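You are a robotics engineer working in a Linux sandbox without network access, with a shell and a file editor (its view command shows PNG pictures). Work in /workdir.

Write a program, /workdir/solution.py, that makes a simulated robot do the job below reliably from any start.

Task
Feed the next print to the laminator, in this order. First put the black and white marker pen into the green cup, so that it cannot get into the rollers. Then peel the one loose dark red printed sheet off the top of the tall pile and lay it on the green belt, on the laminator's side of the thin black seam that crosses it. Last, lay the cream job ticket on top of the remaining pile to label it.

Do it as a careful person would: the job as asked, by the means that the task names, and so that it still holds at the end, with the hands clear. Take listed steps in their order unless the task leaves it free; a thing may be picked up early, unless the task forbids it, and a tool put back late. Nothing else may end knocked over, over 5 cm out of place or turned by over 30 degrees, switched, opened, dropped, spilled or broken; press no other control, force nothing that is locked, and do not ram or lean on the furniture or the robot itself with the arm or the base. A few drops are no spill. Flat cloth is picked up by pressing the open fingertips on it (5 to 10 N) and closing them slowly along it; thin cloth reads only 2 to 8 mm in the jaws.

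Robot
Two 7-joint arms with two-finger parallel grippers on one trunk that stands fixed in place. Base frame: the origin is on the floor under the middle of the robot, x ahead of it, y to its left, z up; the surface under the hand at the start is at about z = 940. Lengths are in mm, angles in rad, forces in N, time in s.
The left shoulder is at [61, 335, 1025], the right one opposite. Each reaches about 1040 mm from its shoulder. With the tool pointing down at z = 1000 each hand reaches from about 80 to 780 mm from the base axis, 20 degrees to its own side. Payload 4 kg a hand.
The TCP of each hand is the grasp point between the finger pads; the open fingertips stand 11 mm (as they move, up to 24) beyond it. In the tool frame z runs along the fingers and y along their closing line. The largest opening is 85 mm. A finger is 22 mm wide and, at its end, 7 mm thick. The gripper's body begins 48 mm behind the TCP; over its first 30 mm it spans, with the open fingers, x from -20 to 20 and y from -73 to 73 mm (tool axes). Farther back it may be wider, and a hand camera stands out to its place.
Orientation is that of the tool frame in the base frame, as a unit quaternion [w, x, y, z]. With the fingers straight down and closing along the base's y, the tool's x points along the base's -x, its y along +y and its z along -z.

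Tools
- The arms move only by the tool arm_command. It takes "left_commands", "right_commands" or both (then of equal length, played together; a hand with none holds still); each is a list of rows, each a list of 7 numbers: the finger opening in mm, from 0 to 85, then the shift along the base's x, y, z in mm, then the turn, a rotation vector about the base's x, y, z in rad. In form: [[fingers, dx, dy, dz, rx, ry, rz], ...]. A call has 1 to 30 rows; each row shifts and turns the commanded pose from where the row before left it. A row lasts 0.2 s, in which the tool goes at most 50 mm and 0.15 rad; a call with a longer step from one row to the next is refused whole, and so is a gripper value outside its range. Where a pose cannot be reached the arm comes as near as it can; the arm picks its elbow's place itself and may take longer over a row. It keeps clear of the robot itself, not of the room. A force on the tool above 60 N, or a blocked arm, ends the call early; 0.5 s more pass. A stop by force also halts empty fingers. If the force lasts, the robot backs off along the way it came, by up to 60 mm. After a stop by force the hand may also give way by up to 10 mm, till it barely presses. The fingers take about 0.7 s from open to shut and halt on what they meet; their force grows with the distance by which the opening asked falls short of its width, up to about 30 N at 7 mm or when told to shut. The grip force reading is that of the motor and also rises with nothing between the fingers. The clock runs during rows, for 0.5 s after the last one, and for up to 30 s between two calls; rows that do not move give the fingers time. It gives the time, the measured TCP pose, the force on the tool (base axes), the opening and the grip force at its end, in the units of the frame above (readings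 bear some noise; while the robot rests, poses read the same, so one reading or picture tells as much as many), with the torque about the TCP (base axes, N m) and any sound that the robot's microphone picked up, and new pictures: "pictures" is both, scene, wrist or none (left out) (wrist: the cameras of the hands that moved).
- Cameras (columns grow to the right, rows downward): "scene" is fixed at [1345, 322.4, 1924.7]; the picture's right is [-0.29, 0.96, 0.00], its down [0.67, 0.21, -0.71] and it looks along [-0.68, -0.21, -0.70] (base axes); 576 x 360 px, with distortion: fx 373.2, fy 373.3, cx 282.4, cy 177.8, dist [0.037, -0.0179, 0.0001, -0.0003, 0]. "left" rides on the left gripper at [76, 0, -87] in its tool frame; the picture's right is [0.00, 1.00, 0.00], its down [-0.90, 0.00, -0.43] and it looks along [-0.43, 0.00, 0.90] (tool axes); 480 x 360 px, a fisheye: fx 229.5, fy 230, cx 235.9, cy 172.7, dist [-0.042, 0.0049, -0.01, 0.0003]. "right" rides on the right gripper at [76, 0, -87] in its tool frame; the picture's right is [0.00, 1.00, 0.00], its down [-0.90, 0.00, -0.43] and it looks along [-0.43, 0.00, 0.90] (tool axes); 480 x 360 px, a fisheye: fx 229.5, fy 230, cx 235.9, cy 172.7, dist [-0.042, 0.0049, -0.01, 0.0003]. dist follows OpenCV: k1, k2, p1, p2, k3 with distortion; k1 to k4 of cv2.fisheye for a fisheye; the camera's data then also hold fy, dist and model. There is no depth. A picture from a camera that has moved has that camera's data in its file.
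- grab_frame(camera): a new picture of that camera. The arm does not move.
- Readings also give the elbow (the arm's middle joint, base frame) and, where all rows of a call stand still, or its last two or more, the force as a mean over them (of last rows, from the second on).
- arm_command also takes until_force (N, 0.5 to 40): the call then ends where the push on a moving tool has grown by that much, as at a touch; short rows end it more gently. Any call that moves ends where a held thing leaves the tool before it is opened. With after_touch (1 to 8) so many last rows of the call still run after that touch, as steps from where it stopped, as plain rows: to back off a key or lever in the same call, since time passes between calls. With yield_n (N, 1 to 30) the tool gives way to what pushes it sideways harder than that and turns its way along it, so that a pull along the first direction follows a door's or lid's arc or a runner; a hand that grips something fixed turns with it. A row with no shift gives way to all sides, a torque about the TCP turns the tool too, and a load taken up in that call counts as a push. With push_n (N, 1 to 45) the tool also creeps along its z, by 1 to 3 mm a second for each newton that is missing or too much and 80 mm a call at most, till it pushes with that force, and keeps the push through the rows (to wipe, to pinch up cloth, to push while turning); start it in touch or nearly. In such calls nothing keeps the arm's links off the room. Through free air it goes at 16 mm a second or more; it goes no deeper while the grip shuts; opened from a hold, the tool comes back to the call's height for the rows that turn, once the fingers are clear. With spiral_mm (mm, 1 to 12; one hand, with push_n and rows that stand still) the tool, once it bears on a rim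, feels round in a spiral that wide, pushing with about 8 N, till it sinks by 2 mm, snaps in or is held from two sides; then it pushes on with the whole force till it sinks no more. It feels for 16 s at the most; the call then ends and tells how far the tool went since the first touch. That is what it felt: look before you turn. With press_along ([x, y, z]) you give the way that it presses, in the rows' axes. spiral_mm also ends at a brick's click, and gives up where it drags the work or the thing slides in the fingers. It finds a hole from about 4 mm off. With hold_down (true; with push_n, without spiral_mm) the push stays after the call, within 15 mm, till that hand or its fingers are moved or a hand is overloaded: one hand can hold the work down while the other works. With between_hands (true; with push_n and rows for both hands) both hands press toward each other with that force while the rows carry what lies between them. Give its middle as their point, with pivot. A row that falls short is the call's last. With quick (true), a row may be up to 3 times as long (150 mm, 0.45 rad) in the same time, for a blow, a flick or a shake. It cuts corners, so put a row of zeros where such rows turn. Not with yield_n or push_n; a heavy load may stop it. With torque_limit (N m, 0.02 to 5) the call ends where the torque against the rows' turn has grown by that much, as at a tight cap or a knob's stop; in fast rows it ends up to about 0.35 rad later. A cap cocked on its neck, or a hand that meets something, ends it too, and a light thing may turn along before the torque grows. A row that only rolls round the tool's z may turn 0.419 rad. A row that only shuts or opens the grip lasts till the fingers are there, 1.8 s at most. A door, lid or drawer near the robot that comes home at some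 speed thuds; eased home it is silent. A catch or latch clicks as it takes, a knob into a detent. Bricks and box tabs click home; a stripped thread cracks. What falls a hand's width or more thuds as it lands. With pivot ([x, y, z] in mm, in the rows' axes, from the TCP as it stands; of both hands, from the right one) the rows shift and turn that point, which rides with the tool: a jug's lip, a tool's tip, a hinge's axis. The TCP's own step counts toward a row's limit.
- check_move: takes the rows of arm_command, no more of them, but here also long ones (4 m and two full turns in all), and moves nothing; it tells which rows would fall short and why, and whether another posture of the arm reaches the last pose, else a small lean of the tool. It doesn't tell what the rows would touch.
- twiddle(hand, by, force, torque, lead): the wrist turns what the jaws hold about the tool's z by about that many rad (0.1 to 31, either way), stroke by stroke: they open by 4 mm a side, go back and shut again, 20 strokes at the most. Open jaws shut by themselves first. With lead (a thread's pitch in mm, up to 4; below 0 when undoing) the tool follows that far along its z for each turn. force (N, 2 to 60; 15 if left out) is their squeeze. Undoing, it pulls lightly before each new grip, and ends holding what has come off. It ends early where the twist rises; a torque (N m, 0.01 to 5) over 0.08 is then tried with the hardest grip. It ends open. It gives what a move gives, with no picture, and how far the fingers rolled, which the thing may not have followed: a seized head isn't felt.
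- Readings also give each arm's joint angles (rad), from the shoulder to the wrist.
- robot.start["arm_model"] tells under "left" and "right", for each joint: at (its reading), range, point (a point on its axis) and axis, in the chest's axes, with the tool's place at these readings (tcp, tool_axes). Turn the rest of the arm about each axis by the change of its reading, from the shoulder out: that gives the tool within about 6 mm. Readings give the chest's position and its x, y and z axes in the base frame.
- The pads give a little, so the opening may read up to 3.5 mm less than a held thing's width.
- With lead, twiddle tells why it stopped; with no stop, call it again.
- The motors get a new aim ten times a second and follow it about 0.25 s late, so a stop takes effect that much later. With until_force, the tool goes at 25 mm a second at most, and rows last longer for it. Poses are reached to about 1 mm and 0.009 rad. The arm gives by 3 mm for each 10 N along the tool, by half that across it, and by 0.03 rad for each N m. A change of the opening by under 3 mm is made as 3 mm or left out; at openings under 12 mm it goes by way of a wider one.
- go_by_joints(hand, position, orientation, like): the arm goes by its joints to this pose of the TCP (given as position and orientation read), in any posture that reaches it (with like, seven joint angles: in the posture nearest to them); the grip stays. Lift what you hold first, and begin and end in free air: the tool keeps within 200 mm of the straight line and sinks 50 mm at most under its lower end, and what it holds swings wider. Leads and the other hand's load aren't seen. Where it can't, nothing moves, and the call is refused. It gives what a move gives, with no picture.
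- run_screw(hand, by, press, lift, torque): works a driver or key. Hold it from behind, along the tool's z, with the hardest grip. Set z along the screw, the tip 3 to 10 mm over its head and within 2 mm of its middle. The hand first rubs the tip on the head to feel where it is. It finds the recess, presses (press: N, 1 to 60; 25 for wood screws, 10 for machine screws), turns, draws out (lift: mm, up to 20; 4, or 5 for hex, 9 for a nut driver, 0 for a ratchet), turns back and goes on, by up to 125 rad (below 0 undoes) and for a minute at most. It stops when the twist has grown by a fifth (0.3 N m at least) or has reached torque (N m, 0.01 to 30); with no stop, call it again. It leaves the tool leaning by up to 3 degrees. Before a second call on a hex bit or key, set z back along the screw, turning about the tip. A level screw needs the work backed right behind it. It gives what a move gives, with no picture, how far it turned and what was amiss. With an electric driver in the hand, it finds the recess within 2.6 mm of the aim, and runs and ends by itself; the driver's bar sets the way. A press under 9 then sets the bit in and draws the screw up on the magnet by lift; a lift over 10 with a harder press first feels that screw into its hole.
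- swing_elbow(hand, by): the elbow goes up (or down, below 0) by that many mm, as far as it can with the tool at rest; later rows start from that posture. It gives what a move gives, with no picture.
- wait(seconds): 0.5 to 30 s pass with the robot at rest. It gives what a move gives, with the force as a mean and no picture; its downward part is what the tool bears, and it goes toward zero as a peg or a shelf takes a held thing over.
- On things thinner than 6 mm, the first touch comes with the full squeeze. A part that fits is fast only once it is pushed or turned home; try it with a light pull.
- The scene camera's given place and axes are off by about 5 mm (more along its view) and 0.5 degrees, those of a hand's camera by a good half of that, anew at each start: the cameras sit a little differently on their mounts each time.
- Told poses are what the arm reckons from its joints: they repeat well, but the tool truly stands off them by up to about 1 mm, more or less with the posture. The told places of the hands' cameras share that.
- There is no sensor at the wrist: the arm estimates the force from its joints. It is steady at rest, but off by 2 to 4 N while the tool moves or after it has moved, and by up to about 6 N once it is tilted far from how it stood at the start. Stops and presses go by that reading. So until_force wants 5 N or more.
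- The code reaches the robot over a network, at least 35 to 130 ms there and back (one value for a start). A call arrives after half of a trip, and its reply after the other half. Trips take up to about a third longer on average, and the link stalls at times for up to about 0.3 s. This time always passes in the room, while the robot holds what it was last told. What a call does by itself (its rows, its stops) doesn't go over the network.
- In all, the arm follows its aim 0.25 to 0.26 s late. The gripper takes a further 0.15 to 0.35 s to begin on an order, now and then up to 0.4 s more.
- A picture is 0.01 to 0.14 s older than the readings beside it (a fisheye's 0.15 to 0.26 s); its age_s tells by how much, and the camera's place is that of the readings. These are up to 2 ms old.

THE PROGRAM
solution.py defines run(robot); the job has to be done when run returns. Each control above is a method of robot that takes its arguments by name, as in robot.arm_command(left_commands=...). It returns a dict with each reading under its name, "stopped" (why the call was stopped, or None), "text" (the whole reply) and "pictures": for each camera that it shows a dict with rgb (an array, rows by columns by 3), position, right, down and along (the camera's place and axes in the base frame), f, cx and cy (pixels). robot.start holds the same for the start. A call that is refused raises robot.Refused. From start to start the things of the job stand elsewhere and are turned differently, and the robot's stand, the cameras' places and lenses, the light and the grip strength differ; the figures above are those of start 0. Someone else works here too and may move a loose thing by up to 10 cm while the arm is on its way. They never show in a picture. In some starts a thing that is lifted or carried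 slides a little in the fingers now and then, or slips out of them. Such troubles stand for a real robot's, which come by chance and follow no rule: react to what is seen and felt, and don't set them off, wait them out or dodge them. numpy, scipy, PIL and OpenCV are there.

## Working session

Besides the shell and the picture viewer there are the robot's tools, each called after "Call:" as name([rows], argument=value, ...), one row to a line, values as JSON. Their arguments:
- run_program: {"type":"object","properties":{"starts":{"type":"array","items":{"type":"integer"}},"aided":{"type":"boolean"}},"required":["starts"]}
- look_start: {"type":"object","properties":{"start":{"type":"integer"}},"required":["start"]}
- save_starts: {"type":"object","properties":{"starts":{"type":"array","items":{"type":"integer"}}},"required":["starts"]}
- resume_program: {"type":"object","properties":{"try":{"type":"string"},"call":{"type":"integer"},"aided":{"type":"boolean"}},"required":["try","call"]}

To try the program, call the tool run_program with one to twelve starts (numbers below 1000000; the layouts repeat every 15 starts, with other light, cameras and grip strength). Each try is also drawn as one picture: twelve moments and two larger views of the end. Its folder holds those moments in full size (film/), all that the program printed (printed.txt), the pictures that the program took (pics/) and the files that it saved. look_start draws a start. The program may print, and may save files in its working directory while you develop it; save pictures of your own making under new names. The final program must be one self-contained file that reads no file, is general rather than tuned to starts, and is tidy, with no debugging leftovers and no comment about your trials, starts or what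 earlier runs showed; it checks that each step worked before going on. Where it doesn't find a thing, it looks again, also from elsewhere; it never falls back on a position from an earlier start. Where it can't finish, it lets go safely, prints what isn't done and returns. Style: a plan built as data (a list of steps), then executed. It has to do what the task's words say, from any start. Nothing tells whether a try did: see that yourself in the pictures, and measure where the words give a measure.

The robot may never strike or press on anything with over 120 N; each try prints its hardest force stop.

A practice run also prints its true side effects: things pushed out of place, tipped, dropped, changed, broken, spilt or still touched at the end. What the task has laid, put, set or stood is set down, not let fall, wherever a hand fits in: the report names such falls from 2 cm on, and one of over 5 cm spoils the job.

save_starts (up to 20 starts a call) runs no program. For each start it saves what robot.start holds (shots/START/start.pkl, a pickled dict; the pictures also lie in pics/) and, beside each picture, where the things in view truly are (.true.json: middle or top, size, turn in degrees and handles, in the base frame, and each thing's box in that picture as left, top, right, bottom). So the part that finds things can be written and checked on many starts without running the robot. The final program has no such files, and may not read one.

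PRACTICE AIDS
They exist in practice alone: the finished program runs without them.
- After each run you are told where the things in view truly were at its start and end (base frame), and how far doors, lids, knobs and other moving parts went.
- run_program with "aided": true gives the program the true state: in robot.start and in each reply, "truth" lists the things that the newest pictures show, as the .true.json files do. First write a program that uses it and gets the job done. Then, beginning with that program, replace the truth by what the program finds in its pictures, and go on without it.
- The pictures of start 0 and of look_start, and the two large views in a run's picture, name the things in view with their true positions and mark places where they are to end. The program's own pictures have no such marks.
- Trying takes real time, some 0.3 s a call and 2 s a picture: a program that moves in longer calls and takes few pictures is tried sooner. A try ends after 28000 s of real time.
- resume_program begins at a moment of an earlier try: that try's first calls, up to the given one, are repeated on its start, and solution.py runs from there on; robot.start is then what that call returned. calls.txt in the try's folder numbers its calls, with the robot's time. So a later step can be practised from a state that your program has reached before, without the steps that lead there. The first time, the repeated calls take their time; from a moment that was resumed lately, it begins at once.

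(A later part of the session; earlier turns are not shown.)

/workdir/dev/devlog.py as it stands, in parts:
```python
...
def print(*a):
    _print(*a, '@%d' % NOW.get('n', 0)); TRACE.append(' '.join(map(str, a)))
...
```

```bash
cd /workdir && cat src/d_steps.py
```

```text
# ---------------------------------------------------------------- the cell

TRAVEL_Z = 1270.0
HAND_CAMERA = np.array([76.0, 0.0, -87.0])
CLEAR_SIGHT = np.array([-0.21, 0.0, 0.98])
PARKED = {"left": Pose(np.array([300.0, 440.0, 1380.0]), tool_axes(0, 47, 180)),
          "right": Pose(np.array([230.0, -330.0, 1320.0]), tool_axes(10, 48, 180))}
OVERVIEWS = [("right", PARKED["right"]),
             ("left", Pose(np.array([340.0, 130.0, 1300.0]), tool_axes(-20, 48, 180))),
             ("left", PARKED["left"]),
             ("right", Pose(np.array([350.0, -170.0, 1290.0]), tool_axes(10, 52, 180)))]


class Cell:
    """The robot's link, its two hands, and what is known of the bench."""

    def __init__(self, robot):
        self.robot, self.reply = robot, robot.start
        self.left, self.right = self.hands = Hand(self, "left"), Hand(self, "right")
        self.solids = {"mast": Solid.post([0, 0], 28, 1800)}
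        self.pile = self.belt = self.bench_edge = None
        self.cup = self.pen = self.sheet = self.ticket = None
        self.surveyed = self.pen_in_cup = False

    def call(self, control, **arguments):
        try:
            self.reply = getattr(self.robot, control)(**arguments)
        except self.robot.Refused as refusal:
            raise Trouble(f"{control} was refused: {refusal}") from refusal

    def park(self, hand):
        if np.linalg.norm(hand.pose.position - PARKED[hand.side].position) > 20:
            hand.enter([PARKED[hand.side]])

    def look(self, hand):
        hand.send([np.zeros(6)], pictures="wrist")
        return View(self.reply["pictures"][hand.side], np.concatenate([each.body() for each in self.hands]))

    def look_at(self, hand, point, distance, steepest):
        """A view of a point from this far, at most this many degrees off the vertical."""
        axes = [tool_axes(hand.outward(point) + swing, dip, roll)
                for swing, dip, roll in itertools.product((0, -40, 40), (90, 75, 60, 45, 30), (0, 90, -90, 180))]
        axes = [each for each in axes if -(each @ CLEAR_SIGHT)[2] > np.cos(np.radians(steepest))]
        axes.sort(key=lambda each: Rotation.from_matrix(each @ hand.pose.axes.T).magnitude())
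        poses = [Pose.placing(HAND_CAMERA + distance * CLEAR_SIGHT, point, each) for each in axes]
        pose = hand.choose(poses, lambda pose: [pose])
        if pose is None:
            raise Trouble(f"the {hand.side} hand has no place to look from")
        hand.enter([pose])
        return self.look(hand)

    def spot(self, finder, views, area):
        """What a finder sees of an area in these views, or None."""
        return finder(views, area, self.solids.get("pile"))

    def seek(self, name, finder, hand, areas, views=()):
        """Find a thing in the views at hand, else in new ones of the areas' middles and corners."""
        for area in areas if views else []:
            found = self.spot(finder, views, area)
            if found:
                return found
        for corner, area in itertools.product(((0, 0), (-1, -1), (1, 1), (1, -1), (-1, 1)), areas):
            point = area.middle.point(*np.multiply(corner, np.maximum(np.divide(area.span, 2), 70)))
            try:
                found = self.spot(finder, [self.look_at(hand, point, 420, 50)], area)
            except Trouble:
                continue
            if found:
                return found
        raise Trouble(f"the {name} is not to be seen")

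    def belt_area(self):
        return Area(Place(self.belt.point(170, BELT_WIDTH / 2), self.belt.heading), (400, BELT_WIDTH / 2 + 20))

    def bench_area(self):
        return Area(Place(self.belt.point(60, -260), self.belt.heading), (310, 290))

    def pile_area(self):
        return Area(self.pile, SHEET_SIZE / 2 + 20)

    def note_cup(self, cup):
        self.cup = cup
        self.solids["cup"] = Solid.post(cup.centre, CUP_RIM + 2, BENCH_Z + CUP_HEIGHT)

    def drag(self, hand, thing, stops, spots, opening, finder=None):
        """Slide a flat thing under two fingertips through a series of places.

        The fingertips press on one of the spots, given in the thing's own axes.
        With a finder, the thing is looked at once more from just above it.
        """
        def route(candidate):
            spot, swing, dip, roll = candidate
            target = thing.point(*spot)
            press = touching(target, tool_axes(hand.outward(target) + swing, dip, roll), opening)
            slides = [press.carried(thing, stop) for stop in stops]
            return [press.shifted(70 * UP), press] + slides + [slides[-1].shifted(70 * UP)]

        choice = hand.choose(itertools.product(spots, (0, 40, -40), (75, 90, 60), (180, 0)), route, opening)
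        if choice is None:
            raise Trouble(f"the {hand.side} hand cannot slide it from there")
        hand.enter(route(choice), opening)
        if finder:
            seen = self.spot(finder, [self.look(hand)], Area(thing, (60, 60)))
            if seen is None or not seen.near(thing, 25, 15, 180):
                raise Trouble("it no longer lies where it was seen")
            thing = seen.facing(thing.heading)
        _, press, *slides, above = route(choice)
        hand.feel_down(press)
        hand.slide(slides)
        hand.move([above])


def touching(target, axes, opening):
    """The pose with these axes whose fingertips' lowest edge is at the target."""
    side = 0.0 if abs(axes[2, 0]) < 0.05 else -np.sign(axes[2, 0])
    return Pose.placing([side * PAD_HALF_WIDTH, 0, tip_reach(opening)], target, axes)


def lies_within(thing, size, frame, ahead, left):
    """Whether all corners of a flat thing are within these ranges of a place's own axes."""
    corners = frame.local(thing.corners(size))[:, :2]
    return bool(np.all((corners > [ahead[0], left[0]]) & (corners < [ahead[1], left[1]])))


# ---------------------------------------------------------------- the survey

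def raise_hands(cell):
    for hand in cell.hands:
        hand.rise(TRAVEL_Z)


def map_bench(cell):
    """Find the things on the bench, and set up the room that the arms keep clear of."""
    robot = place_at(0, 0, 0)
    cell.solids.update(bench=Solid.box(robot, (100, 2000), (-2000, 2000), PILE_Z + 20),
                       laminator=Solid.box(robot, (830, 2000), (-2000, 2000), BENCH_Z + 800))
    views = {"left": [], "right": []}
    for side, pose in OVERVIEWS:
        hand = getattr(cell, side)
        hand.enter([pose])
        views[side].append(cell.look(hand))
    every = views["left"] + views["right"]

    def seek_right(name, finder, area, views=views["right"]):
        return cell.seek(name, finder, cell.right, [area], views)

    left_side = Area(place_at(600, 420, PILE_Z), (220, 220))
    cell.pile = cell.sheet = pile = cell.seek("pile", find_sheet, cell.left, [left_side], views["left"][-1:])
    cell.solids["pile"] = Solid.box(pile, (-262, 295), (-188, 188), PILE_Z)
    beside_pile = Place(pile.point(-170, -SHEET_SIZE[1] / 2 - BELT_WIDTH), pile.heading).at_height(BENCH_Z)
    cell.belt = belt = seek_right("belt's seam", find_seam, Area(beside_pile, (80, 70)))
    cell.bench_edge = seek_right("bench's edge", find_bench_edge, Area(Place(belt.point(-250), belt.heading), (50, 0)))
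    beside_belt = Area(Place(belt.point(120, -150), belt.heading), (250, 230))
    bottle = seek_right("bottle", find_bottle, beside_belt, every)
    cell.note_cup(seek_right("cup", find_cup, beside_belt, every))
    cell.pen = cell.spot(find_pen, every, cell.belt_area())
    cell.solids.update(
        bench=Solid.box(cell.bench_edge, (0, 2000), (-2000, 2000), BENCH_Z),
        bottle=Solid.post(bottle.centre, BOTTLE_RADIUS + 2, BENCH_Z + BOTTLE_HEIGHT - 45),
        bottle_neck=Solid.post(bottle.centre, BOTTLE_CAP_RADIUS + 6, BENCH_Z + BOTTLE_HEIGHT),
        small_things=Solid.box(belt, (300, 700), (-900, -55), BENCH_Z + 33),
        spray_and_lever=Solid.box(belt, (480, 700), (-900, -45), BENCH_Z + 275),
        laminator=Solid.box(belt, (640, 1200), (-900, 900), BENCH_Z + 800))
    cell.surveyed = True


# ---------------------------------------------------------------- the pen

PEN_BITE, PEN_LEAN = 20.0, 11.0


class PenGrip(namedtuple("PenGrip", "along swing dip roll opening")):
    """A grip that far from the pen's middle, with the tool's heading swung from the pen's by that much."""

    def route(self, pen):
        """Hover, touch and lift."""
        axes = tool_axes(pen.heading + self.swing, self.dip, self.roll)
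        press = touching(pen.point(self.along, 0, -PEN_RADIUS), axes, self.opening)
        return [press.shifted(60 * UP), press, press.shifted(70 * UP)]

    def held(self, pen):
        """The pen's place once the shutting fingers have turned it parallel to their pads."""
        heading = pen.heading + wrap(self.swing, 180)
        return Place(pen.point(self.along) - self.along * toward(heading), heading)


# Slanting grips on the pen's very end, from which it can be stood upright.
END_GRIPS = [PenGrip(PEN_BITE - PEN_LENGTH / 2, 0, 40, 180, 46), PenGrip(PEN_LENGTH / 2 - PEN_BITE, 180, 40, 180, 46)]
MIDDLE_GRIPS = [PenGrip(0, end + askew, dip, roll, 46 + 0.6 * abs(askew))
                for askew in (0, -22, 22, -45, 45) for dip, roll in ((90, 0), (70, 180), (70, 0), (50, 180), (35, 180))
                for end in (0, 180)]


def choose_end_grip(cell):
    return cell.right.choose(END_GRIPS, lambda grip: grip.route(cell.pen), END_GRIPS[0].opening)


def locate_pen(cell):
    if cell.pen is None:
        cell.park(cell.left)
        cell.pen = cell.seek("pen", find_pen, cell.right, [cell.belt_area(), cell.bench_area()])


def pick_pen(cell, hand, grip, route):
    """Hover over the pen at the start of a route, look at it closely, and lift it."""
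    expected, cell.pen = cell.pen, None
    hand.enter(route, grip.opening)
    pen = cell.spot(find_pen, [cell.look(hand)], Area(expected, (130, 130)))
    if pen is None or not pen.near(expected, 20, 12):
        cell.pen = pen
        raise Trouble("the pen no longer lies where it was seen")
    _, press, lifted = grip.route(pen)
    hand.feel_down(press, 5)
    advance = tip_reach(2 * PEN_RADIUS) - tip_reach(grip.opening)
    hand.move([hand.pose.shifted(1.5 * UP - advance * press.axes[:, 2])])
    hand.grip(PEN_WIDTH)
    line = np.array([grip.held(pen).point(share * PEN_LENGTH / 2) for share in np.linspace(-1, 1, 7)])
    hand.load = np.c_[(line - hand.pose.position) @ hand.pose.axes, np.full(len(line), PEN_RADIUS + 3)]
    hand.way_back = [lifted, hand.pose]
    hand.move([lifted], 20)
    return pen


def bring_pen_into_reach(cell):
    """Lay the pen down anew if neither of its ends can be taken as it lies."""
    if choose_end_grip(cell):
        return
    spot = cell.belt.point(90, 170, PEN_RADIUS)

    def route(candidate, pen):
        grip, skew = candidate
        hover, press, lifted = grip.route(pen)
        held = grip.held(pen)
        goal = Place(spot, cell.right.outward(spot) + skew).facing(held.heading)
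        above = lifted.carried(held, goal)
        return [hover, press, lifted, above, press.carried(held, goal), above]

    for hand, other in ((cell.right, cell.left), (cell.left, cell.right)):
        cell.park(other)
        choice = hand.choose(itertools.product(MIDDLE_GRIPS, (0, -25)), lambda each: route(each, cell.pen), 70, 0.3)
        if choice:
            break
    else:
        cell.pen = None
        raise Trouble("neither hand can reach the pen")
    grip = choice[0]
    *_, above, down, away = route(choice, pick_pen(cell, hand, grip, route(choice, cell.pen)))
    hand.move([above], 25)
    hand.feel_down(down.shifted((tip_reach(2 * PEN_RADIUS) - tip_reach(grip.opening)) * -down.axes[:, 2] + 1.5 * UP))
    hand.release(40)
    hand.move([away])
    cell.pen = cell.spot(find_pen, [cell.look(hand)], Area(Place(spot, 0), (80, 80)))
    cell.park(cell.left)
    locate_pen(cell)


def take_pen(cell):
    grip = choose_end_grip(cell)
    if grip is None:
        raise Trouble("neither end of the pen can be taken")
    pick_pen(cell, cell.right, grip, grip.route(cell.pen))


def cup_stands_still(cell):
    """Look for the cup from where the right hand is, and tell whether it is where it was."""
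    expected = cell.cup
    seen = cell.spot(find_cup, [cell.look(cell.right)], Area(expected, (130, 130)))
    if seen:
        cell.note_cup(seen)
    return seen is not None and seen.distance(expected) < 15


def locate_cup(cell):
    cell.note_cup(cell.seek("cup", find_cup, cell.right, [Area(cell.cup, (150, 150))], [cell.look(cell.right)]))


def stand_pen_in_cup(cell):
    hand = cell.right
    near, tip = sorted(hand.load[[0, -1], :3], key=np.linalg.norm)
    slant = np.degrees(np.arctan2(*(tip - near)[[0, 2]]))
    swings = sorted(range(-165, 181, 15), key=abs)

    def route(candidate):
        height, swing = candidate
        cup = Place(cell.cup.centre, hand.outward(cell.cup.centre) + swing)
        axes = tool_axes(cup.heading, 90 - slant + PEN_LEAN)
        stops = [cup.point(0, 0, CUP_HEIGHT + 25), cup.point(-3, 0, 80), cup.point(-10, 0, CUP_FLOOR + height)]
        poses = [Pose.placing(tip, stop, axes) for stop in stops]
        return poses + [poses[-1].shifted(70 * UP)]

    for _ in range(4):
        choices = (hand.choose([(height, swing) for swing in swings], route, 20, 0.4) for height in (9, 22, 36))
        choice = next(filter(None, choices), None)
        if choice is None:
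            raise Trouble("there is no way into the cup")
        hand.enter(route(choice))
        if cup_stands_still(cell):
            above, halfway, *_ = route(choice)
            hand.move([above, halfway], 20)
            if cup_stands_still(cell):
                break
            hand.move([above], 20)
        locate_cup(cell)
    else:
        raise Trouble("the cup does not stay in one place")
    *_, bottom, away = route(choice)
    hand.feel_toward(bottom, 5)
    hand.release(28)
    hand.move([away], 15)


def look_into_cup(cell):
    for _ in range(3):
        expected = cell.cup
        view = cell.look_at(cell.right, expected.point(up=CUP_HEIGHT), 230, 35)
        cell.note_cup(cell.seek("cup", find_cup, cell.right, [Area(expected, (150, 150))], [view]))
        if cell.cup.distance(expected) < 25:
            cell.pen_in_cup = cup_holds_pen(view, cell.cup)
            return


# ---------------------------------------------------------------- the papers

PAPER_OPENING, EDGE_GAP = 30.0, 11.0


def take_by_faces(hand, route):
    """Move the open fingers above and below an overhanging edge, and shut them."""
    hand.enter(route, PAPER_OPENING)
    if hand.feel_toward(route[1], 5, 7):
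        if np.linalg.norm(hand.pose.position - route[1].position) > 15:
            hand.move(route[:1], 15)
            raise Trouble("the fingers met something in front of the paper")
        hand.move([hand.pose.shifted(-4 * route[1].axes[:, 2])])
    try:
        hand.grip(PAPER_WIDTH)
    except Trouble:
        let_paper_go(hand, route[:1])
        raise


def let_paper_go(hand, route):
    hand.release(18)
    hand.move(route, 15)


# ---------------------------------------------------------------- the sheet

SHEET_OVERHANG = 48.0
# Share of the way to the belt, height above the belt, and slope of the held edge.
PEEL = [(0.0, 260, 20), (0.39, 250, 10), (0.69, 180, 5), (0.84, 140, 25), (0.98, 72, 38), (1.0, 45, 42)]


def sheet_goal(cell):
    return Place(cell.belt.point(SHEET_SIZE[0] / 2 + 48, BELT_WIDTH / 2), cell.belt.heading)


def slide_sheet_over_edge(cell):
    """With the left fingertips, slide the top sheet until its side overhangs the belt."""
    goal = Place(cell.pile.point(0, -SHEET_OVERHANG), cell.pile.heading)
    for _ in range(4):
        cell.park(cell.left)
        cell.sheet = cell.seek("sheet", find_sheet, cell.left, [Area(goal, (150, 170))], [cell.look(cell.left)])
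        if lies_within(cell.sheet, SHEET_SIZE, goal, (-290, 290), (-200, 200)):
            return cell.park(cell.left)
        cell.drag(cell.left, cell.sheet, [goal], [(-110, 20), (-60, 60), (-160, 0)], 70)
    raise Trouble("the sheet does not slide with the fingers")


def peel_sheet_onto_belt(cell):
    hand, sheet = cell.right, cell.sheet
    # The trailing part drags on the pile, which leaves the sheet short of the hand's aim and turned.
    goal = Place(sheet_goal(cell).point(4, 4), cell.belt.heading - 2)

    def route(candidate):
        steep, along, skew, roll = candidate
        overhang = -cell.pile.local(sheet.point(along))[1]
        depth = min(overhang - EDGE_GAP, 37) - tip_reach(0)
        hold = Pose(sheet.point(along, depth - SHEET_SIZE[1] / 2), tool_axes(sheet.heading + 90 + skew, 5, roll))
        end = hold.carried(sheet, goal).shifted(9 * steep * toward(goal.heading + 90))
        poses = [hold.shifted(-60 * hold.axes[:, 2] * [1, 1, 0]), hold]
        for share, height, slope in PEEL:
            position = hold.position + share * (end.position - hold.position)
            slope *= 1 + (steep - 1) * share
            axes = turn(toward(goal.heading), -slope) @ turn(UP, share * (goal.heading - sheet.heading)) @ hold.axes
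            poses.append(Pose(np.r_[position[:2], BENCH_Z + height], axes))
        back = poses[-1].shifted(-42 * poses[-1].axes[:, 2])
        return poses + [back, back.shifted(30 * UP + 15 * toward(goal.heading + 120))]

    candidates = itertools.product((1.0, 1.3), (0, 50, -50, -100), (-15, 0, -30), (-90, 90))
    choice = hand.choose(candidates, route, PAPER_OPENING, 0.15)
    if choice is None:
        raise Trouble("there is no way from the pile to the belt")
    poses = route(choice)
    take_by_faces(hand, poses)
    hand.move(poses[2:-2], 15)
    let_paper_go(hand, poses[-2:])


def look_at_belt(cell):
    goal = sheet_goal(cell)
    for ahead, left in ((-60, 0), (-150, -80)):
        view = cell.look_at(cell.right, goal.point(ahead, left), 480, 40)
        seen = cell.spot(find_sheet, [view], Area(goal, (200, 220)))
        if seen:
            cell.sheet = seen
            return


def sheet_is_off_pile(cell):
    return cell.sheet.centre[2] < PILE_Z


def square_sheet(cell):
    cell.drag(cell.right, cell.sheet, [sheet_goal(cell)], [(-100, -60), (-160, -20), (-100, -120), (0, -120)], 80)


def sheet_is_beyond_seam(cell):
    return lies_within(cell.sheet, SHEET_SIZE, cell.belt, (15, SHEET_SIZE[0] + 85), (-3, BELT_WIDTH + 3))


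# ---------------------------------------------------------------- the ticket

TICKET_OVERHANG = 46.0


def slide_ticket_over_edge(cell):
    """Slide the ticket to the free stretch of the bench's edge beside the right arm."""
    hand, edge = cell.right, cell.bench_edge
    left = edge.local(hand.arm.shoulder)[1] - 240
    goal = Place(edge.point(TICKET_SIZE[0] / 2 - TICKET_OVERHANG, left), edge.heading)
    stops = [Place(edge.point(115, left + 80), edge.heading), goal]
    cell.park(hand)
    for _ in range(4):
        areas = [cell.bench_area(), cell.belt_area()]
        cell.ticket = cell.seek("ticket", find_ticket, hand, areas, [cell.look(hand)]).facing(edge.heading)
        if lies_within(cell.ticket, TICKET_SIZE, goal, (-88, 86), (-85, 85)):
            return
        cell.drag(hand, cell.ticket, stops, [(22, 0), (0, 0)], 45, find_ticket)
    raise Trouble("the ticket does not slide with the fingers")


def carry_ticket_to_pile(cell):
    hand, edge = cell.right, cell.bench_edge
    across = edge.local(cell.ticket.point(-TICKET_SIZE[0] / 2))[1]

    def route(candidate):
        skew, roll, spot = candidate
        hold = Pose.placing([0, 0, tip_reach(0)], edge.point(-EDGE_GAP - 0.2 * skew, across),
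                            tool_axes(edge.heading + skew, 8, roll))
        target = cell.pile.point(*spot, 28)
        heading = hand.outward(target)
        down = Pose(target, tool_axes(heading, 35, roll))
        back = down.shifted(-85 * toward(heading) + 5 * UP)
        return [hold.shifted(-60 * hold.axes[:, 2] * [1, 1, 0]), hold,
                Pose(hold.position + 70 * toward(edge.heading) + 110 * UP, tool_axes(edge.heading + skew, 35, roll)),
                Pose(edge.point(110, -120, 250), tool_axes(edge.heading + 50, 45, roll)),
                Pose(edge.point(130, 150, 320), tool_axes(edge.heading + 55, 40, roll)),
                down.shifted(110 * UP - 100 * toward(heading)), down.shifted(70 * UP - 20 * toward(heading)),
                down, back, back.shifted(60 * UP - 20 * toward(heading))]

    candidates = itertools.product((30, 15), (-90, 90), ((-80, -70), (-130, -90)))
    choice = hand.choose(candidates, route, 18, 0.05)
    if choice is None:
        raise Trouble("there is no way from the ticket's edge to the pile")
    poses = route(choice)
    take_by_faces(hand, poses)
    hand.move(poses[2:3], 15)
    hand.move(poses[3:-3], 28)
    hand.move(poses[-3:-2], 12)
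    let_paper_go(hand, poses[-2:-1])
    hand.move(poses[-1:])


def look_at_pile(cell):
    cell.park(cell.right)
    cell.park(cell.left)
    cell.ticket = cell.spot(find_ticket, [cell.look(cell.left)], cell.pile_area())
    if cell.ticket is None:
        view = cell.look_at(cell.left, cell.pile.point(-40, -40), 300, 20)
        cell.ticket = cell.spot(find_ticket, [view], cell.pile_area())
        cell.park(cell.left)


def ticket_is_on_pile(cell):
    return cell.ticket is not None and cell.ticket.centre[2] >= PILE_Z


def centre_ticket(cell):
    goal = Place(cell.pile.point(-60), cell.ticket.heading)
    inward = cell.ticket.local(goal.centre)[:2]
    cell.drag(cell.left, cell.ticket, [goal], [15 * inward / np.linalg.norm(inward)], 30, find_ticket)


def ticket_is_clear_of_edges(cell):
    return ticket_is_on_pile(cell) and lies_within(cell.ticket, TICKET_SIZE, cell.pile, *np.outer(SHEET_SIZE, [-0.5, 0.5]))


# ---------------------------------------------------------------- the plan

def put_down(hand):
    """Set down what a hand holds, where it was taken or else on what is below, and open the fingers."""
    if hand.holding:
        with contextlib.suppress(Trouble):
            if hand.way_back:
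                hand.enter(hand.way_back)
        with contextlib.suppress(Trouble):
            hand.feel_toward(Pose(np.r_[hand.pose.position[:2], BENCH_Z + 20], hand.pose.axes), 8)
    hand.release(max(hand.opening, 28))


def free_hands(cell):
    for hand in cell.hands:
        with contextlib.suppress(Trouble):
            put_down(hand)
        with contextlib.suppress(Trouble):
            hand.rise(min(hand.pose.position[2] + 70, TRAVEL_Z))
    for hand in cell.hands:
        with contextlib.suppress(Trouble):
            cell.park(hand)


# A step's actions are followed by its inspection, and repeated until its aim holds.
Step = namedtuple("Step", "aim actions inspection holds attempts")

PLAN = [
    Step("survey the bench", [raise_hands], map_bench, lambda cell: cell.surveyed, 2),
    Step("put the marker pen into the cup", [locate_pen, bring_pen_into_reach, take_pen, stand_pen_in_cup],
         look_into_cup, lambda cell: cell.pen_in_cup, 9),
    Step("peel the printed sheet off the pile onto the belt", [slide_sheet_over_edge, peel_sheet_onto_belt],
         look_at_belt, sheet_is_off_pile, 4),
    Step("have the sheet lie wholly on the belt, beyond the seam", [square_sheet],
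         look_at_belt, sheet_is_beyond_seam, 4),
    Step("lay the job ticket on the pile", [slide_ticket_over_edge, carry_ticket_to_pile],
         look_at_pile, ticket_is_on_pile, 5),
    Step("have the ticket lie wholly on the pile", [centre_ticket],
         look_at_pile, ticket_is_clear_of_edges, 3),
]


def carry_out(cell, step):
    for _ in range(step.attempts):
        if step.holds(cell):
            break
        for actions in (step.actions, [step.inspection]):
            try:
                for action in actions:
                    action(cell)
            except Trouble as trouble:
                print(f"While trying to {step.aim}: {trouble}")
                free_hands(cell)
    return step.holds(cell)


def run(robot):
    cell = Cell(robot)
    for index, step in enumerate(PLAN):
        if not carry_out(cell, step):
            free_hands(cell)
            print("Not done:", "; ".join(rest.aim for rest in PLAN[index:]))
            return
    print("Done.")
```

```bash
cd /workdir && ls && ls tries 2>/dev/null | tail -20; cat dev/devlog.py; cat dev/fake.py | head -150
```

```text
build.sh
dev
pics
runs
shots
solution.py
src
start0


# ======== development wrapper (not part of the final program)
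import pickle, time as _time, os, sys
np.set_printoptions(precision=1, suppress=True, linewidth=170)
TRUTH = {}
TRACE = []
_print = print
def trace(*a):
    (_print(*a) if NOW.get('fake') else TRACE.append(' '.join(map(str, a))))
def print(*a):
    _print(*a, '@%d' % NOW.get('n', 0)); TRACE.append(' '.join(map(str, a)))
LOG = []
NOW = {}
def _note(reply):
    for t in reply.get('truth', []) or []:
        n = t['name']
        if n in MAIN and (n not in TRUTH or np.abs(np.subtract(t['centre'], TRUTH[n]['centre'])).max() > 1.5):
            trace('      truth', n, t['centre'], t.get('yaw', ''), t.get('tilt', ''), t.get('top_z', ''), t.get('lies_open', ''))
        TRUTH[n] = t
_call = Cell.call
def _traced(self, control, **a):
    try: _call(self, control, **a)
    except Trouble as e:
        trace('   REFUSED', e, np.round(a.get('like', []), 2).tolist()); raise
    r = self.reply; h = a.get('hand') or ('left' if 'left_commands' in a else 'right')
    NOW['n'] = NOW.get('n', 0) + 1
    opts = {k: v for k, v in a.items() if k in ('until_force', 'push_n', 'pictures')}
    extra = [l[:150] for l in r['text'].split('\n') if not l.startswith(('left_', 'right_', 'time', 'chest')) and 'joints allow' not in l and 'as was asked' not in l]
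    dev = ' like%.2f' % np.abs(np.subtract(a['like'], r[h + '_joint angles'])).max() if 'like' in a else ''
    hand = getattr(self, h)
    trace(f"   #{NOW['n']} {r['time']:.1f} {control[:3]} {h[0]} p={r[h+'_position']} F={r[h+'_wrist_force']} w={r[h+'_width']} q={np.round(r[h+'_joint angles'],1).tolist()} clr={hand.clearance(hand.posture, True)[0]:.0f}{dev} {opts or ''} {'STOP' if r['stopped'] else ''} {extra or ''}")
    _note(r)
Cell.call = _traced
_look = Cell.look
VIEWS = []
def _logged_look(self, hand):
    v = _look(self, hand); v.index = len(VIEWS)
    VIEWS.append(dict(call=NOW.get('n'), bodies=np.concatenate([h.body() for h in self.hands]), truth={k: {q: t[q] for q in ('centre', 'yaw', 'tilt', 'own_corners') if q in t} for k, t in TRUTH.items() if k in MAIN}, action=NOW.get('action'), pose=tuple(hand.pose), load=hand.load))
    return v
Cell.look = _logged_look
MAIN = ('marker pen', 'green plastic cup', 'job ticket', 'printed sheet', 'water bottle')
SC = []
_match = match
def match(*a):
    r = _match(*a); SC.append(round(float(r[1]), 2)); return r
def _P(t, dz=None):
    if 'own_corners' in t:
        c = np.array(t['own_corners']); e = c[1] - c[0], c[2] - c[1]
        return Place(c.mean(0), wrap(heading_of(max(e, key=np.linalg.norm)), 180))
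    return Place(np.array(t['centre']), t.get('yaw', 0))
def _at(p, z): return Place(np.r_[p.centre[:2], z], p.heading)
def _belt():
    t = TRUTH['feed belt']['top']; return place_at(t[0] - 312, t[1] - 198, BENCH_Z)
def _in(p, area): return p if np.all(np.abs(area.middle.local(p.centre)[:2]) <= np.add(area.span, 6)) else None
def _flat(n, z, area): return _in(_at(_P(TRUTH[n]), z), area) if abs(TRUTH[n]['centre'][2] - z) < 15 else None
STUBS = dict(
    find_sheet=lambda v, a, s: _flat('printed sheet', a.middle.centre[2], a), find_ticket=lambda v, a, s: _flat('job ticket', a.middle.centre[2], a),
    find_seam=lambda *a: _belt(), find_bench_edge=lambda *a: Place(_belt().point(-248), 0.0),
    find_bottle=lambda *a: _at(_P(TRUTH['water bottle']), BENCH_Z), find_cup=lambda v, a, s: _in(_at(_P(TRUTH['green plastic cup']), BENCH_Z), a),
    find_pen=lambda v, a, s: _flat('marker pen', BENCH_Z + PEN_RADIUS, a),
    cup_holds_pen=lambda *a: _P(TRUTH['marker pen']).distance(_P(TRUTH['green plastic cup'])) < 30)
def _wrap(name):
    real = globals().get(name)
    def f(views, *a):
        t0 = _time.time(); SC.clear(); out = (real or STUBS[name])(views, *a)
        idx = [v.index for v in (views if isinstance(views, list) else [views])]
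        LOG.append((name, idx, a, out))
        err = ''
        if real and TRUTH:
            try:
                s = STUBS[name](views, *a)
                err = f'ERR {(out.centre - s.centre)[:2]} {wrap(out.heading - s.heading, 360 if name == "find_pen" else 180) * (name not in ("find_cup", "find_bottle")):.1f}' if isinstance(out, Place) and s else '' if bool(s) == bool(out) else 'MISMATCH'
            except KeyError: err = 'no truth'
        trace('   ', name, idx, (out.centre, round(float(out.heading), 1)) if isinstance(out, Place) else out, 'score', SC[:1], err)
        return out
    globals()[name] = f
for _n in STUBS: _wrap(_n)
_choose = Hand.choose
def _traced_choose(self, *a):
    t0 = _time.time(); c = _choose(self, *a)
    if not isinstance(c, Pose): trace('    choose', self.side, c, '%.1fs' % (_time.time() - t0))
    return c
Hand.choose = _traced_choose
def _act(f):
    def g(cell):
        NOW['action'] = f.__name__; trace(f.__name__); return f(cell)
    return g
PLAN = [s._replace(actions=[_act(a) for a in s.actions], inspection=_act(s.inspection)) for s in PLAN]
_run = run
def run(robot):
    NOW['fake'] = getattr(robot, 'fake', False) is True; _note(robot.start); t0 = _time.time()
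    try: _run(robot)
    finally:
        if not NOW['fake']: 
            open('trace.txt', 'w').write('\n'.join(TRACE) + '\n')
            try:
                import json; json.dump((VIEWS, LOG), open('log.json', 'w'), default=lambda x: np.round(np.asarray(x, float), 3).tolist())
            except Exception as e: _print('log failed', str(e)[:80])
        print('wall %.0f cpu %.0f' % (_time.time() - t0, _time.process_time()))
"""Kinematic stand-in for the robot, to check reach and clearance of the plans offline."""
import sys, pickle, json, copy, io, contextlib, numpy as np
sys.path.insert(0,'/workdir/dev')
def load(stub=True):
    src=open('/workdir/dev/clean.py').read()
    src+="\nfor _n in [n for n in globals() if n.startswith('find_') or n in('cup_holds_pen',)]: del globals()[_n]\nclass View:\n    def __init__(s,p,b): s.picture,s.bodies=p,b\n"
    g={'__name__':'sol'}; exec(src+open('/workdir/dev/devlog.py').read(),g); return g
class Fake:
    fake=True
    class Refused(Exception): pass
    def __init__(s,g,start,pen=None,cup=None,ticket=None):
        s.g=g; d=pickle.load(open(f'/workdir/shots/{start}/start.pkl','rb')); s.start=d; s.t=0
        s.T={t['name']:t for c in('left','right','scene') for t in json.load(open(f'/workdir/shots/{start}/pics/000_{c}.true.json'))['things']}
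        if pen: s.T['marker pen'].update(centre=[pen[0],pen[1],949.],yaw=pen[2])
        if cup: s.T['green plastic cup'].update(centre=[cup[0],cup[1],1015.])
        if ticket:
            c=np.array(s.T['job ticket']['own_corners']); m=c.mean(0); c=(c-m)@g['turn']([0,0,1],ticket[2]).T+m+[ticket[0],ticket[1],0]
            s.T['job ticket'].update(own_corners=c.tolist(),centre=c.mean(0).tolist())
        d['truth']=copy.deepcopy(list(s.T.values()))
        s.arm={h:g['Arm'](d['arm_model'][h],np.array(d['chest position'])) for h in('left','right')}
        s.q={h:np.array(d[h+'_joint angles']) for h in s.arm}; s.w={h:85. for h in s.arm}; s.held=None
    def pose(s,h):
        p,R=s.arm[h].forward(s.q[h])[:2]; return p[0],R[0]
    def reply(s,stopped=None):
        r={'stopped':stopped,'text':'','time':s.t,'truth':copy.deepcopy(list(s.T.values())),'pictures':{'left':None,'right':None,'scene':None}}
        for h in s.arm:
            p,R=s.pose(h); r[h+'_position']=p.round(1).tolist(); r[h+'_orientation']=np.roll(s.g['Rotation'].from_matrix(R).as_quat(),1).tolist()
            r[h+'_joint angles']=s.q[h].tolist(); r[h+'_width']=s.w[h]; r[h+'_wrist_force']=0
        return r
    def pts(s,n):
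        t=s.T[n]
        if 'own_corners' in t: return np.array(t['own_corners'])
        return np.array(t['centre'])+np.outer([-1,1],s.g['toward'](t['yaw']))*67
    def put(s,n,P):
        t=s.T[n]; t['centre']=P.mean(0).round(1).tolist()
        if 'own_corners' in t: t['own_corners']=P.tolist()
        else: t['yaw']=round(s.g['heading_of'](P[1]-P[0]))
    def nearest(s,p):
        if np.linalg.norm(p-s.T['marker pen']['centre'])<90 and p[2]<1000: return 'marker pen'
        return 'job ticket' if np.linalg.norm(p-s.T['job ticket']['centre'])<130 else 'printed sheet'
    def grab_frame(s,camera): return s.reply()
    def go_by_joints(s,hand,position,orientation,like):
        s.t+=.5+np.abs(s.q[hand]-like).max()/.36; s.q[hand]=np.array(like); return s.reply()
    def arm_command(s,left_commands=None,right_commands=None,until_force=None,push_n=None,**k):
        g=s.g; h='left' if left_commands else 'right'; rows=left_commands or right_commands; p,R=s.pose(h); stop=None
        if push_n: n=s.nearest(p); rel=(s.pts(n)-p)@R
        for r in rows:
            assert np.linalg.norm(r[1:4])<=50 and np.linalg.norm(r[4:])<=.15
            if r[0]==0 and s.w[h]>20:
                n_=s.nearest(p)
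                if n_=='marker pen':
                    t=s.T[n_]; m=g['wrap'](g['heading_of'](R[:,1])+90-t['yaw'],180); t['yaw']=t['yaw']+m
                s.held=(h,n_,(s.pts(n_)-p)@R,p.copy(),R.copy()); s.w[h]=17. if n_=='marker pen' else 1.6
            elif r[0]>0:
                if s.held and s.held[0]==h:
                    _,n_,rel_,p0,R0=s.held; P=p+rel_@R.T; s.held=None
                    if n_!='marker pen':
                        a=g['heading_of'](R[:,2])-g['heading_of'](R0[:,2]); P=p+rel_@(g['turn']([0,0,1],a)@R0).T; P[:,2]=1161 if p[2]>1100 else 940
                    s.put(n_,P)
                s.w[h]=r[0]
            p=p+r[1:4]; R=g['Rotation'].from_rotvec(r[4:]).as_matrix()@R; s.t+=.2
            q,ok=s.arm[h].solve(g['Pose'](p,R),s.q[h],20); s.q[h]=q[0]
            if until_force and r[3]<-1.5:
                low=(p+R@[0,0,g['tip_reach'](s.w[h])])[2]-11*abs(R[2,0])
                if low<(1160 if p[2]>1150 else 940)+(3 if s.held else 0): stop='force'; break
        if push_n: s.put(n,p+rel@R.T)
        s.t+=.5; return s.reply(stop)
def attempt(start,verbose=False,ch=False,steps=9,**k):
    g=load(); del g['PLAN'][steps:]; f=Fake(g,start,**k); out=io.StringIO()
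    with contextlib.redirect_stdout(out): g['run'](f)
    o=out.getvalue()
    if verbose: print(o)
    import re
    clr=min(int(x) for x in re.findall(r'clr=(-?\d+)',o))
    T=[l.replace('While trying to ','')[:90] for l in o.split('\n') if l.startswith(('While','Not done'))]
    C=[re.sub(r'[a-z]+=|PenGrip| ','',l[10:].rsplit(' ',1)[0]) for l in o.split('\n') if l.startswith('    choose') and 'None' not in l and ('(Pen' in l or ch)]
    return f"{start} {k or ''} t={f.t:.0f} clr={clr} {' '.join(C)} {' | '.join(T[:2])} {len(T) or ''}"
if __name__=='__main__':
    for a in sys.argv[1:]: print(attempt(int(a),len(sys.argv)==2,ch=True),flush=True)
```

```bash
cd /workdir && ls runs | tail -30; for d in runs/*011*; do ls $d; done | head -40
```

```text
002_start0
003_start0
004_start0
005_start0
005_start2
006_start0
006_start12
006_start2
006_start9
007_start2
008_start2
009_start2
010_start16
010_start17
010_start18
010_start19
010_start20
010_start21
010_start22
010_start23
010_start24
010_start25
011_start18
011_start22
011_start24
011_start26
011_start27
011_start28
calls.txt
film
film.png
log.json
pics
printed.txt
solution.py
calls.txt
film
film.png
log.json
pics
printed.txt
solution.py
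calls.txt
film
film.png
log.json
pics
printed.txt
solution.py
calls.txt
film
film.png
log.json
pics
printed.txt
solution.py
calls.txt
film
film.png
log.json
pics
printed.txt
solution.py
calls.txt
film
film.png
log.json
pics
```

```bash
cd /workdir && head -5 runs/011_start24/calls.txt | cut -c1-300; grep -n "push_n" runs/011_start24/calls.txt | cut -c1-260; cat runs/011_start24/printed.txt | head -8 | cut -c1-200; python3 - <<'E'
import re
s=open('/workdir/runs/011_start28/log.json').read()
print(len(s), s[:300])
E
grep -n "push_n" runs/011_start28/calls.txt | cut -c1-260; head -5 runs/011_start28/printed.txt | cut -c1-250
```

```text
1 1.8 s arm_command
2 3.7 s arm_command
3 6.1 s go_by_joints
4 13.7 s go_by_joints
5 14.5 s arm_command
While trying to peel the printed sheet off the pile onto the belt: the sheet does not slide with the fingers @78
Done. @127
Traceback (most recent call last):
numpy._core._exceptions._UFuncOutputCastingError: Cannot cast ufunc 'multiply' output from dtype('float64') to dtype('bool') with casting rule 'same_kind'

During handling of the above exception, another exception occurred:
60148 [[{"call": 5, "bodies": [[86.996, 337.192, 1104.385, 50.0], [108.863, 338.607, 1168.052, 50.0], [130.73, 340.022, 1231.72, 50.0], [152.597, 341.437, 1295.388, 50.0], [174.464, 342.851, 1359.056, 50.0], [196.33, 344.266, 1422.724, 64.0], [250.356, 321.688, 1445.645, 50.0], [304.382, 299.11, 1468.567,
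While trying to peel the printed sheet off the pile onto the belt: stopped in row 3 (left hand): the held thing left the tool; the commanded pose is now the measured one @48
Done. @123
Traceback (most recent call last):
```

```bash
cd /workdir && python3 - <<'E'
import json,re,numpy as np
np.set_printoptions(precision=1,suppress=True,linewidth=170)
for n in (18,22,24,26,27,28):
    s=open(f'runs/011_start{n}/log.json').read()
    V=json.JSONDecoder().raw_decode(s[1:])[0]
    print(n)
    for v in V:
        if v['action'] in ('slide_sheet_over_edge','look_at_belt','look_at_pile') :
            t=v['truth']['printed sheet' if v['action']!='look_at_pile' else 'job ticket']; c=np.array(t['own_corners']); e=c[1]-c[0],c[2]-c[1]; e=max(e,key=np.linalg.norm)
            print('  ',v['call'],v['action'],c.mean(0),round((np.degrees(np.arctan2(e[1],e[0]))+90)%180-90,1), c[:,2])
E
```

```text
18
   37 slide_sheet_over_edge [ 576.   398.  1160.5] -1.5 [1161. 1160. 1160. 1161.]
   45 slide_sheet_over_edge [ 572.5  349.5 1160. ] -1.9 [1161. 1159. 1159. 1161.]
   57 look_at_belt [705.  16. 940.] 0.9 [940. 940. 940. 940.]
   82 look_at_pile [ 551.5  362.  1160.2] 30.4 [1160. 1160. 1160. 1161.]
22
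   54 slide_sheet_over_edge [ 576.   448.  1160.5] -1.5 [1161. 1160. 1160. 1161.]
   62 slide_sheet_over_edge [ 577.2  404.  1160.2] 0.7 [1161. 1159. 1160. 1161.]
   74 look_at_belt [711.5  65.5 940. ] 0.1 [940. 940. 940. 940.]
   100 look_at_pile [ 549.8  414.5 1160.2] 33.4 [1160. 1160. 1160. 1161.]
24
   51 slide_sheet_over_edge [ 626.   398.  1162.5] -1.5 [1163. 1162. 1162. 1163.]
   59 slide_sheet_over_edge [ 626.5  356.8 1160.2] 1.5 [1161. 1159. 1160. 1161.]
   66 slide_sheet_over_edge [ 627.   354.  1160.2] 0.7 [1161. 1159. 1160. 1161.]
   73 slide_sheet_over_edge [ 628.   354.  1160.2] 0.7 [1161. 1159. 1160. 1161.]
   86 look_at_belt [ 628.5  353.5 1160.2] 0.6 [1161. 1159. 1160. 1161.]
   88 look_at_belt [ 628.5  353.5 1160.2] 0.6 [1161. 1159. 1160. 1161.]
   89 slide_sheet_over_edge [ 628.5  353.5 1160.2] 0.6 [1161. 1159. 1160. 1161.]
   101 look_at_belt [756.5   9.5 940. ] 0.6 [940. 940. 940. 940.]
   127 look_at_pile [ 606.2  363.8 1160.2] 28.0 [1160. 1160. 1160. 1161.]
26
   32 slide_sheet_over_edge [ 576.   448.  1160.5] -1.5 [1161. 1160. 1160. 1161.]
   40 slide_sheet_over_edge [ 572.8  400.  1160. ] -2.0 [1161. 1159. 1159. 1161.]
   52 look_at_belt [710.5  52.5 940. ] -0.8 [940. 940. 940. 940.]
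   79 look_at_pile [ 515.8  319.2 1160. ] 53.7 [1160. 1160. 1160. 1160.]
   88 look_at_pile [ 514.5  448.5 1160.5] 54.4 [1160. 1160. 1161. 1161.]
27
   40 slide_sheet_over_edge [ 576.   398.  1160.5] -1.5 [1161. 1160. 1160. 1161.]
   48 slide_sheet_over_edge [ 574.5  352.  1160. ] -1.1 [1161. 1159. 1159. 1161.]
   59 look_at_belt [713.  15. 940.] 0.2 [940. 940. 940. 940.]
   85 look_at_pile [ 548.5  362.8 1160.2] 31.8 [1160. 1160. 1160. 1161.]
28
   35 slide_sheet_over_edge [ 576.   448.  1160.5] -1.5 [1161. 1160. 1160. 1161.]
   43 slide_sheet_over_edge [ 575.   410.  1160.2] 3.2 [1161. 1159. 1160. 1161.]
   57 look_at_belt [ 577.   406.2 1160.2] 2.1 [1161. 1159. 1160. 1161.]
   59 look_at_belt [ 577.   406.2 1160.2] 2.1 [1161. 1159. 1160. 1161.]
   60 slide_sheet_over_edge [ 577.   406.2 1160.2] 2.1 [1161. 1159. 1160. 1161.]
   67 slide_sheet_over_edge [ 576.8  406.5 1160.2] 1.9 [1161. 1159. 1160. 1161.]
   74 slide_sheet_over_edge [ 575.   404.  1160.2] 0.0 [1161. 1159. 1160. 1161.]
   87 look_at_belt [716.5  65.  940. ] -0.4 [940. 940. 940. 940.]
   114 look_at_pile [ 499.8  324.  1160. ] 46.6 [1160. 1160. 1160. 1160.]
   123 look_at_pile [ 514.5  446.5 1160.5] 45.5 [1160. 1160. 1161. 1161.]
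```

```bash
cd /workdir && ls runs/010_start24 runs/011_start28/film; grep -n "push_n" runs/010_start*/printed.txt | cut -c1-220 | head -30
```

```text
runs/010_start24:
calls.txt
film
film.png
pics
printed.txt
solution.py

runs/011_start28/film:
00_0s.png
01_21s.png
02_40s.png
03_61s.png
04_78s.png
05_96s.png
06_115s.png
07_137s.png
08_164s.png
09_192s.png
10_228s.png
11_260s.png
runs/010_start16/printed.txt:67:   #34 73.8 arm l p=[520.8, 405.8, 1179.2] F=[0.1, 3.7, 4.4] w=70.7 q=[-0.3, 0.2, -0.2, 1.3, 0.1, 1.4, -0.1] clr=50 {'push_n': 6}  
runs/010_start16/printed.txt:104:   #57 133.0 arm r p=[299.8, -530.5, 963.5] F=[2.7, 2.3, 7.1] w=45.2 q=[-0.3, 0.1, 0.7, 2.1, -0.4, 0.9, 1.7] clr=55 {'push_n': 6}  
runs/010_start16/printed.txt:106:   #58 134.6 arm r p=[257.5, -570.3, 963.7] F=[3.3, 0.7, 4.9] w=44.9 q=[-0.4, 0.1, 0.8, 2.1, -0.4, 1.0, 1.9] clr=55 {'push_n': 6}  
runs/010_start17/printed.txt:97:   #55 115.2 arm l p=[471.4, 405.7, 1179.2] F=[-0.4, 4.4, 6.8] w=71.2 q=[0.8, 0.1, 1.0, 1.4, -0.0, 1.4, -0.0] clr=51 {'push_n': 6}  
runs/010_start17/printed.txt:132:   #77 169.7 arm r p=[244.8, -529.4, 962.5] F=[-0.1, 0.5, 6.6] w=45.6 q=[1.1, -0.7, 1.3, 2.2, 0.7, 1.3, 0.4] clr=57 {'push_n': 6}  
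runs/010_start17/printed.txt:134:   #78 171.3 arm r p=[202.4, -569.9, 962.7] F=[1.7, 0.8, 4.8] w=45.6 q=[0.9, -0.8, 1.3, 2.1, 0.7, 1.4, 0.5] clr=57 {'push_n': 6}  
runs/010_start19/printed.txt:71:   #36 88.6 arm l p=[470.5, 404.9, 1179.2] F=[-0.6, 2.2, 5.1] w=70.7 q=[-0.4, 0.1, -0.3, 1.4, 0.1, 1.4, -0.1] clr=50 {'push_n': 6}  
runs/010_start19/printed.txt:106:   #58 145.1 arm r p=[245.6, -527.6, 962.6] F=[0.1, 2.1, 5.4] w=46.1 q=[1.3, 0.0, 2.2, 2.2, -0.0, 1.0, -1.8] clr=56 {'push_n': 6}  
runs/010_start19/printed.txt:108:   #59 146.7 arm r p=[202.3, -567.6, 962.5] F=[-0.8, 1.8, 6.8] w=46.1 q=[1.2, -0.0, 2.2, 2.1, 0.0, 1.0, -1.6] clr=56 {'push_n': 6}  
runs/010_start20/printed.txt:69:   #34 79.3 arm l p=[470.8, 405.6, 1179.4] F=[-0.8, 1.5, 5.4] w=71.2 q=[-0.4, 0.1, -0.3, 1.4, 0.1, 1.4, -0.1] clr=51 {'push_n': 6}  
runs/010_start20/printed.txt:103:   #55 132.2 arm r p=[245.2, -529.7, 962.6] F=[1.2, 1.9, 6.9] w=45.2 q=[1.0, -0.6, 1.3, 2.2, 0.6, 1.2, 0.4] clr=57 {'push_n': 6}  
runs/010_start20/printed.txt:105:   #56 133.8 arm r p=[202.2, -570.2, 962.7] F=[1.3, 0.8, 7.4] w=45.2 q=[0.9, -0.7, 1.3, 2.1, 0.7, 1.3, 0.6] clr=56 {'push_n': 6}  
runs/010_start21/printed.txt:75:   #37 75.2 arm l p=[470.7, 405.7, 1178.6] F=[1.2, 0.2, 6.6] w=70.7 q=[-0.4, 0.1, -0.3, 1.4, 0.1, 1.4, -0.1] clr=50 {'push_n': 6}  
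runs/010_start21/printed.txt:112:   #61 134.7 arm r p=[245.0, -527.0, 963.0] F=[2.7, 0.3, 7.4] w=43.0 q=[1.0, -0.6, 1.3, 2.2, 0.6, 1.2, 0.5] clr=57 {'push_n': 6}  
runs/010_start21/printed.txt:114:   #62 136.2 arm r p=[202.4, -567.2, 962.8] F=[0.0, 0.7, 6.2] w=43.0 q=[0.9, -0.7, 1.3, 2.1, 0.7, 1.3, 0.6] clr=57 {'push_n': 6}  
runs/010_start23/printed.txt:90:   #48 96.0 arm l p=[470.3, 406.3, 1179.3] F=[1.1, 1.8, 6.8] w=70.8 q=[-0.4, 0.1, -0.3, 1.4, 0.1, 1.4, -0.1] clr=51 {'push_n': 6}  
runs/010_start23/printed.txt:128:   #72 156.7 arm r p=[245.7, -527.5, 962.3] F=[1.1, 2.3, 7.4] w=45.6 q=[1.1, -0.7, 1.3, 2.2, 0.7, 1.3, 0.4] clr=56 {'push_n': 6}  
runs/010_start23/printed.txt:130:   #73 158.3 arm r p=[203.2, -567.1, 962.4] F=[1.4, 1.5, 5.0] w=45.6 q=[0.9, -0.8, 1.2, 2.1, 0.7, 1.4, 0.5] clr=56 {'push_n': 6}  
runs/010_start24/printed.txt:156:   #93 188.1 arm l p=[520.7, 354.8, 1179.1] F=[2.4, 1.9, 3.3] w=70.7 q=[0.4, 0.2, 0.6, 1.3, -0.1, 1.4, -0.0] clr=51 {'push_n': 6}  
runs/010_start24/printed.txt:194:   #116 246.4 arm r p=[265.4, -558.7, 964.7] F=[0.5, 1.1, 6.0] w=45.8 q=[-0.3, 0.0, 0.9, 2.2, -0.4, 0.9, 1.6] clr=57 {'push_n': 6}  
runs/010_start24/printed.txt:196:   #117 247.2 arm r p=[256.0, -566.2, 964.7] F=[1.2, 0.1, 5.0] w=45.8 q=[-0.3, 0.1, 0.9, 2.1, -0.4, 1.0, 1.7] clr=57 {'push_n': 6}  
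runs/010_start25/printed.txt:123:   #71 152.1 arm l p=[470.8, 406.0, 1179.0] F=[-0.5, 0.6, 5.5] w=71.2 q=[0.8, 0.1, 1.0, 1.4, -0.0, 1.4, -0.0] clr=51 {'push_n': 6}  
runs/010_start25/printed.txt:158:   #93 206.9 arm r p=[245.7, -528.9, 962.6] F=[2.8, 1.0, 5.7] w=44.8 q=[1.0, -0.6, 1.3, 2.2, 0.6, 1.2, 0.5] clr=56 {'push_n': 6}  
runs/010_start25/printed.txt:160:   #94 208.5 arm r p=[203.3, -569.7, 962.6] F=[5.0, 1.9, 5.1] w=44.8 q=[0.9, -0.7, 1.3, 2.1, 0.7, 1.3, 0.6] clr=56 {'push_n': 6}  
```

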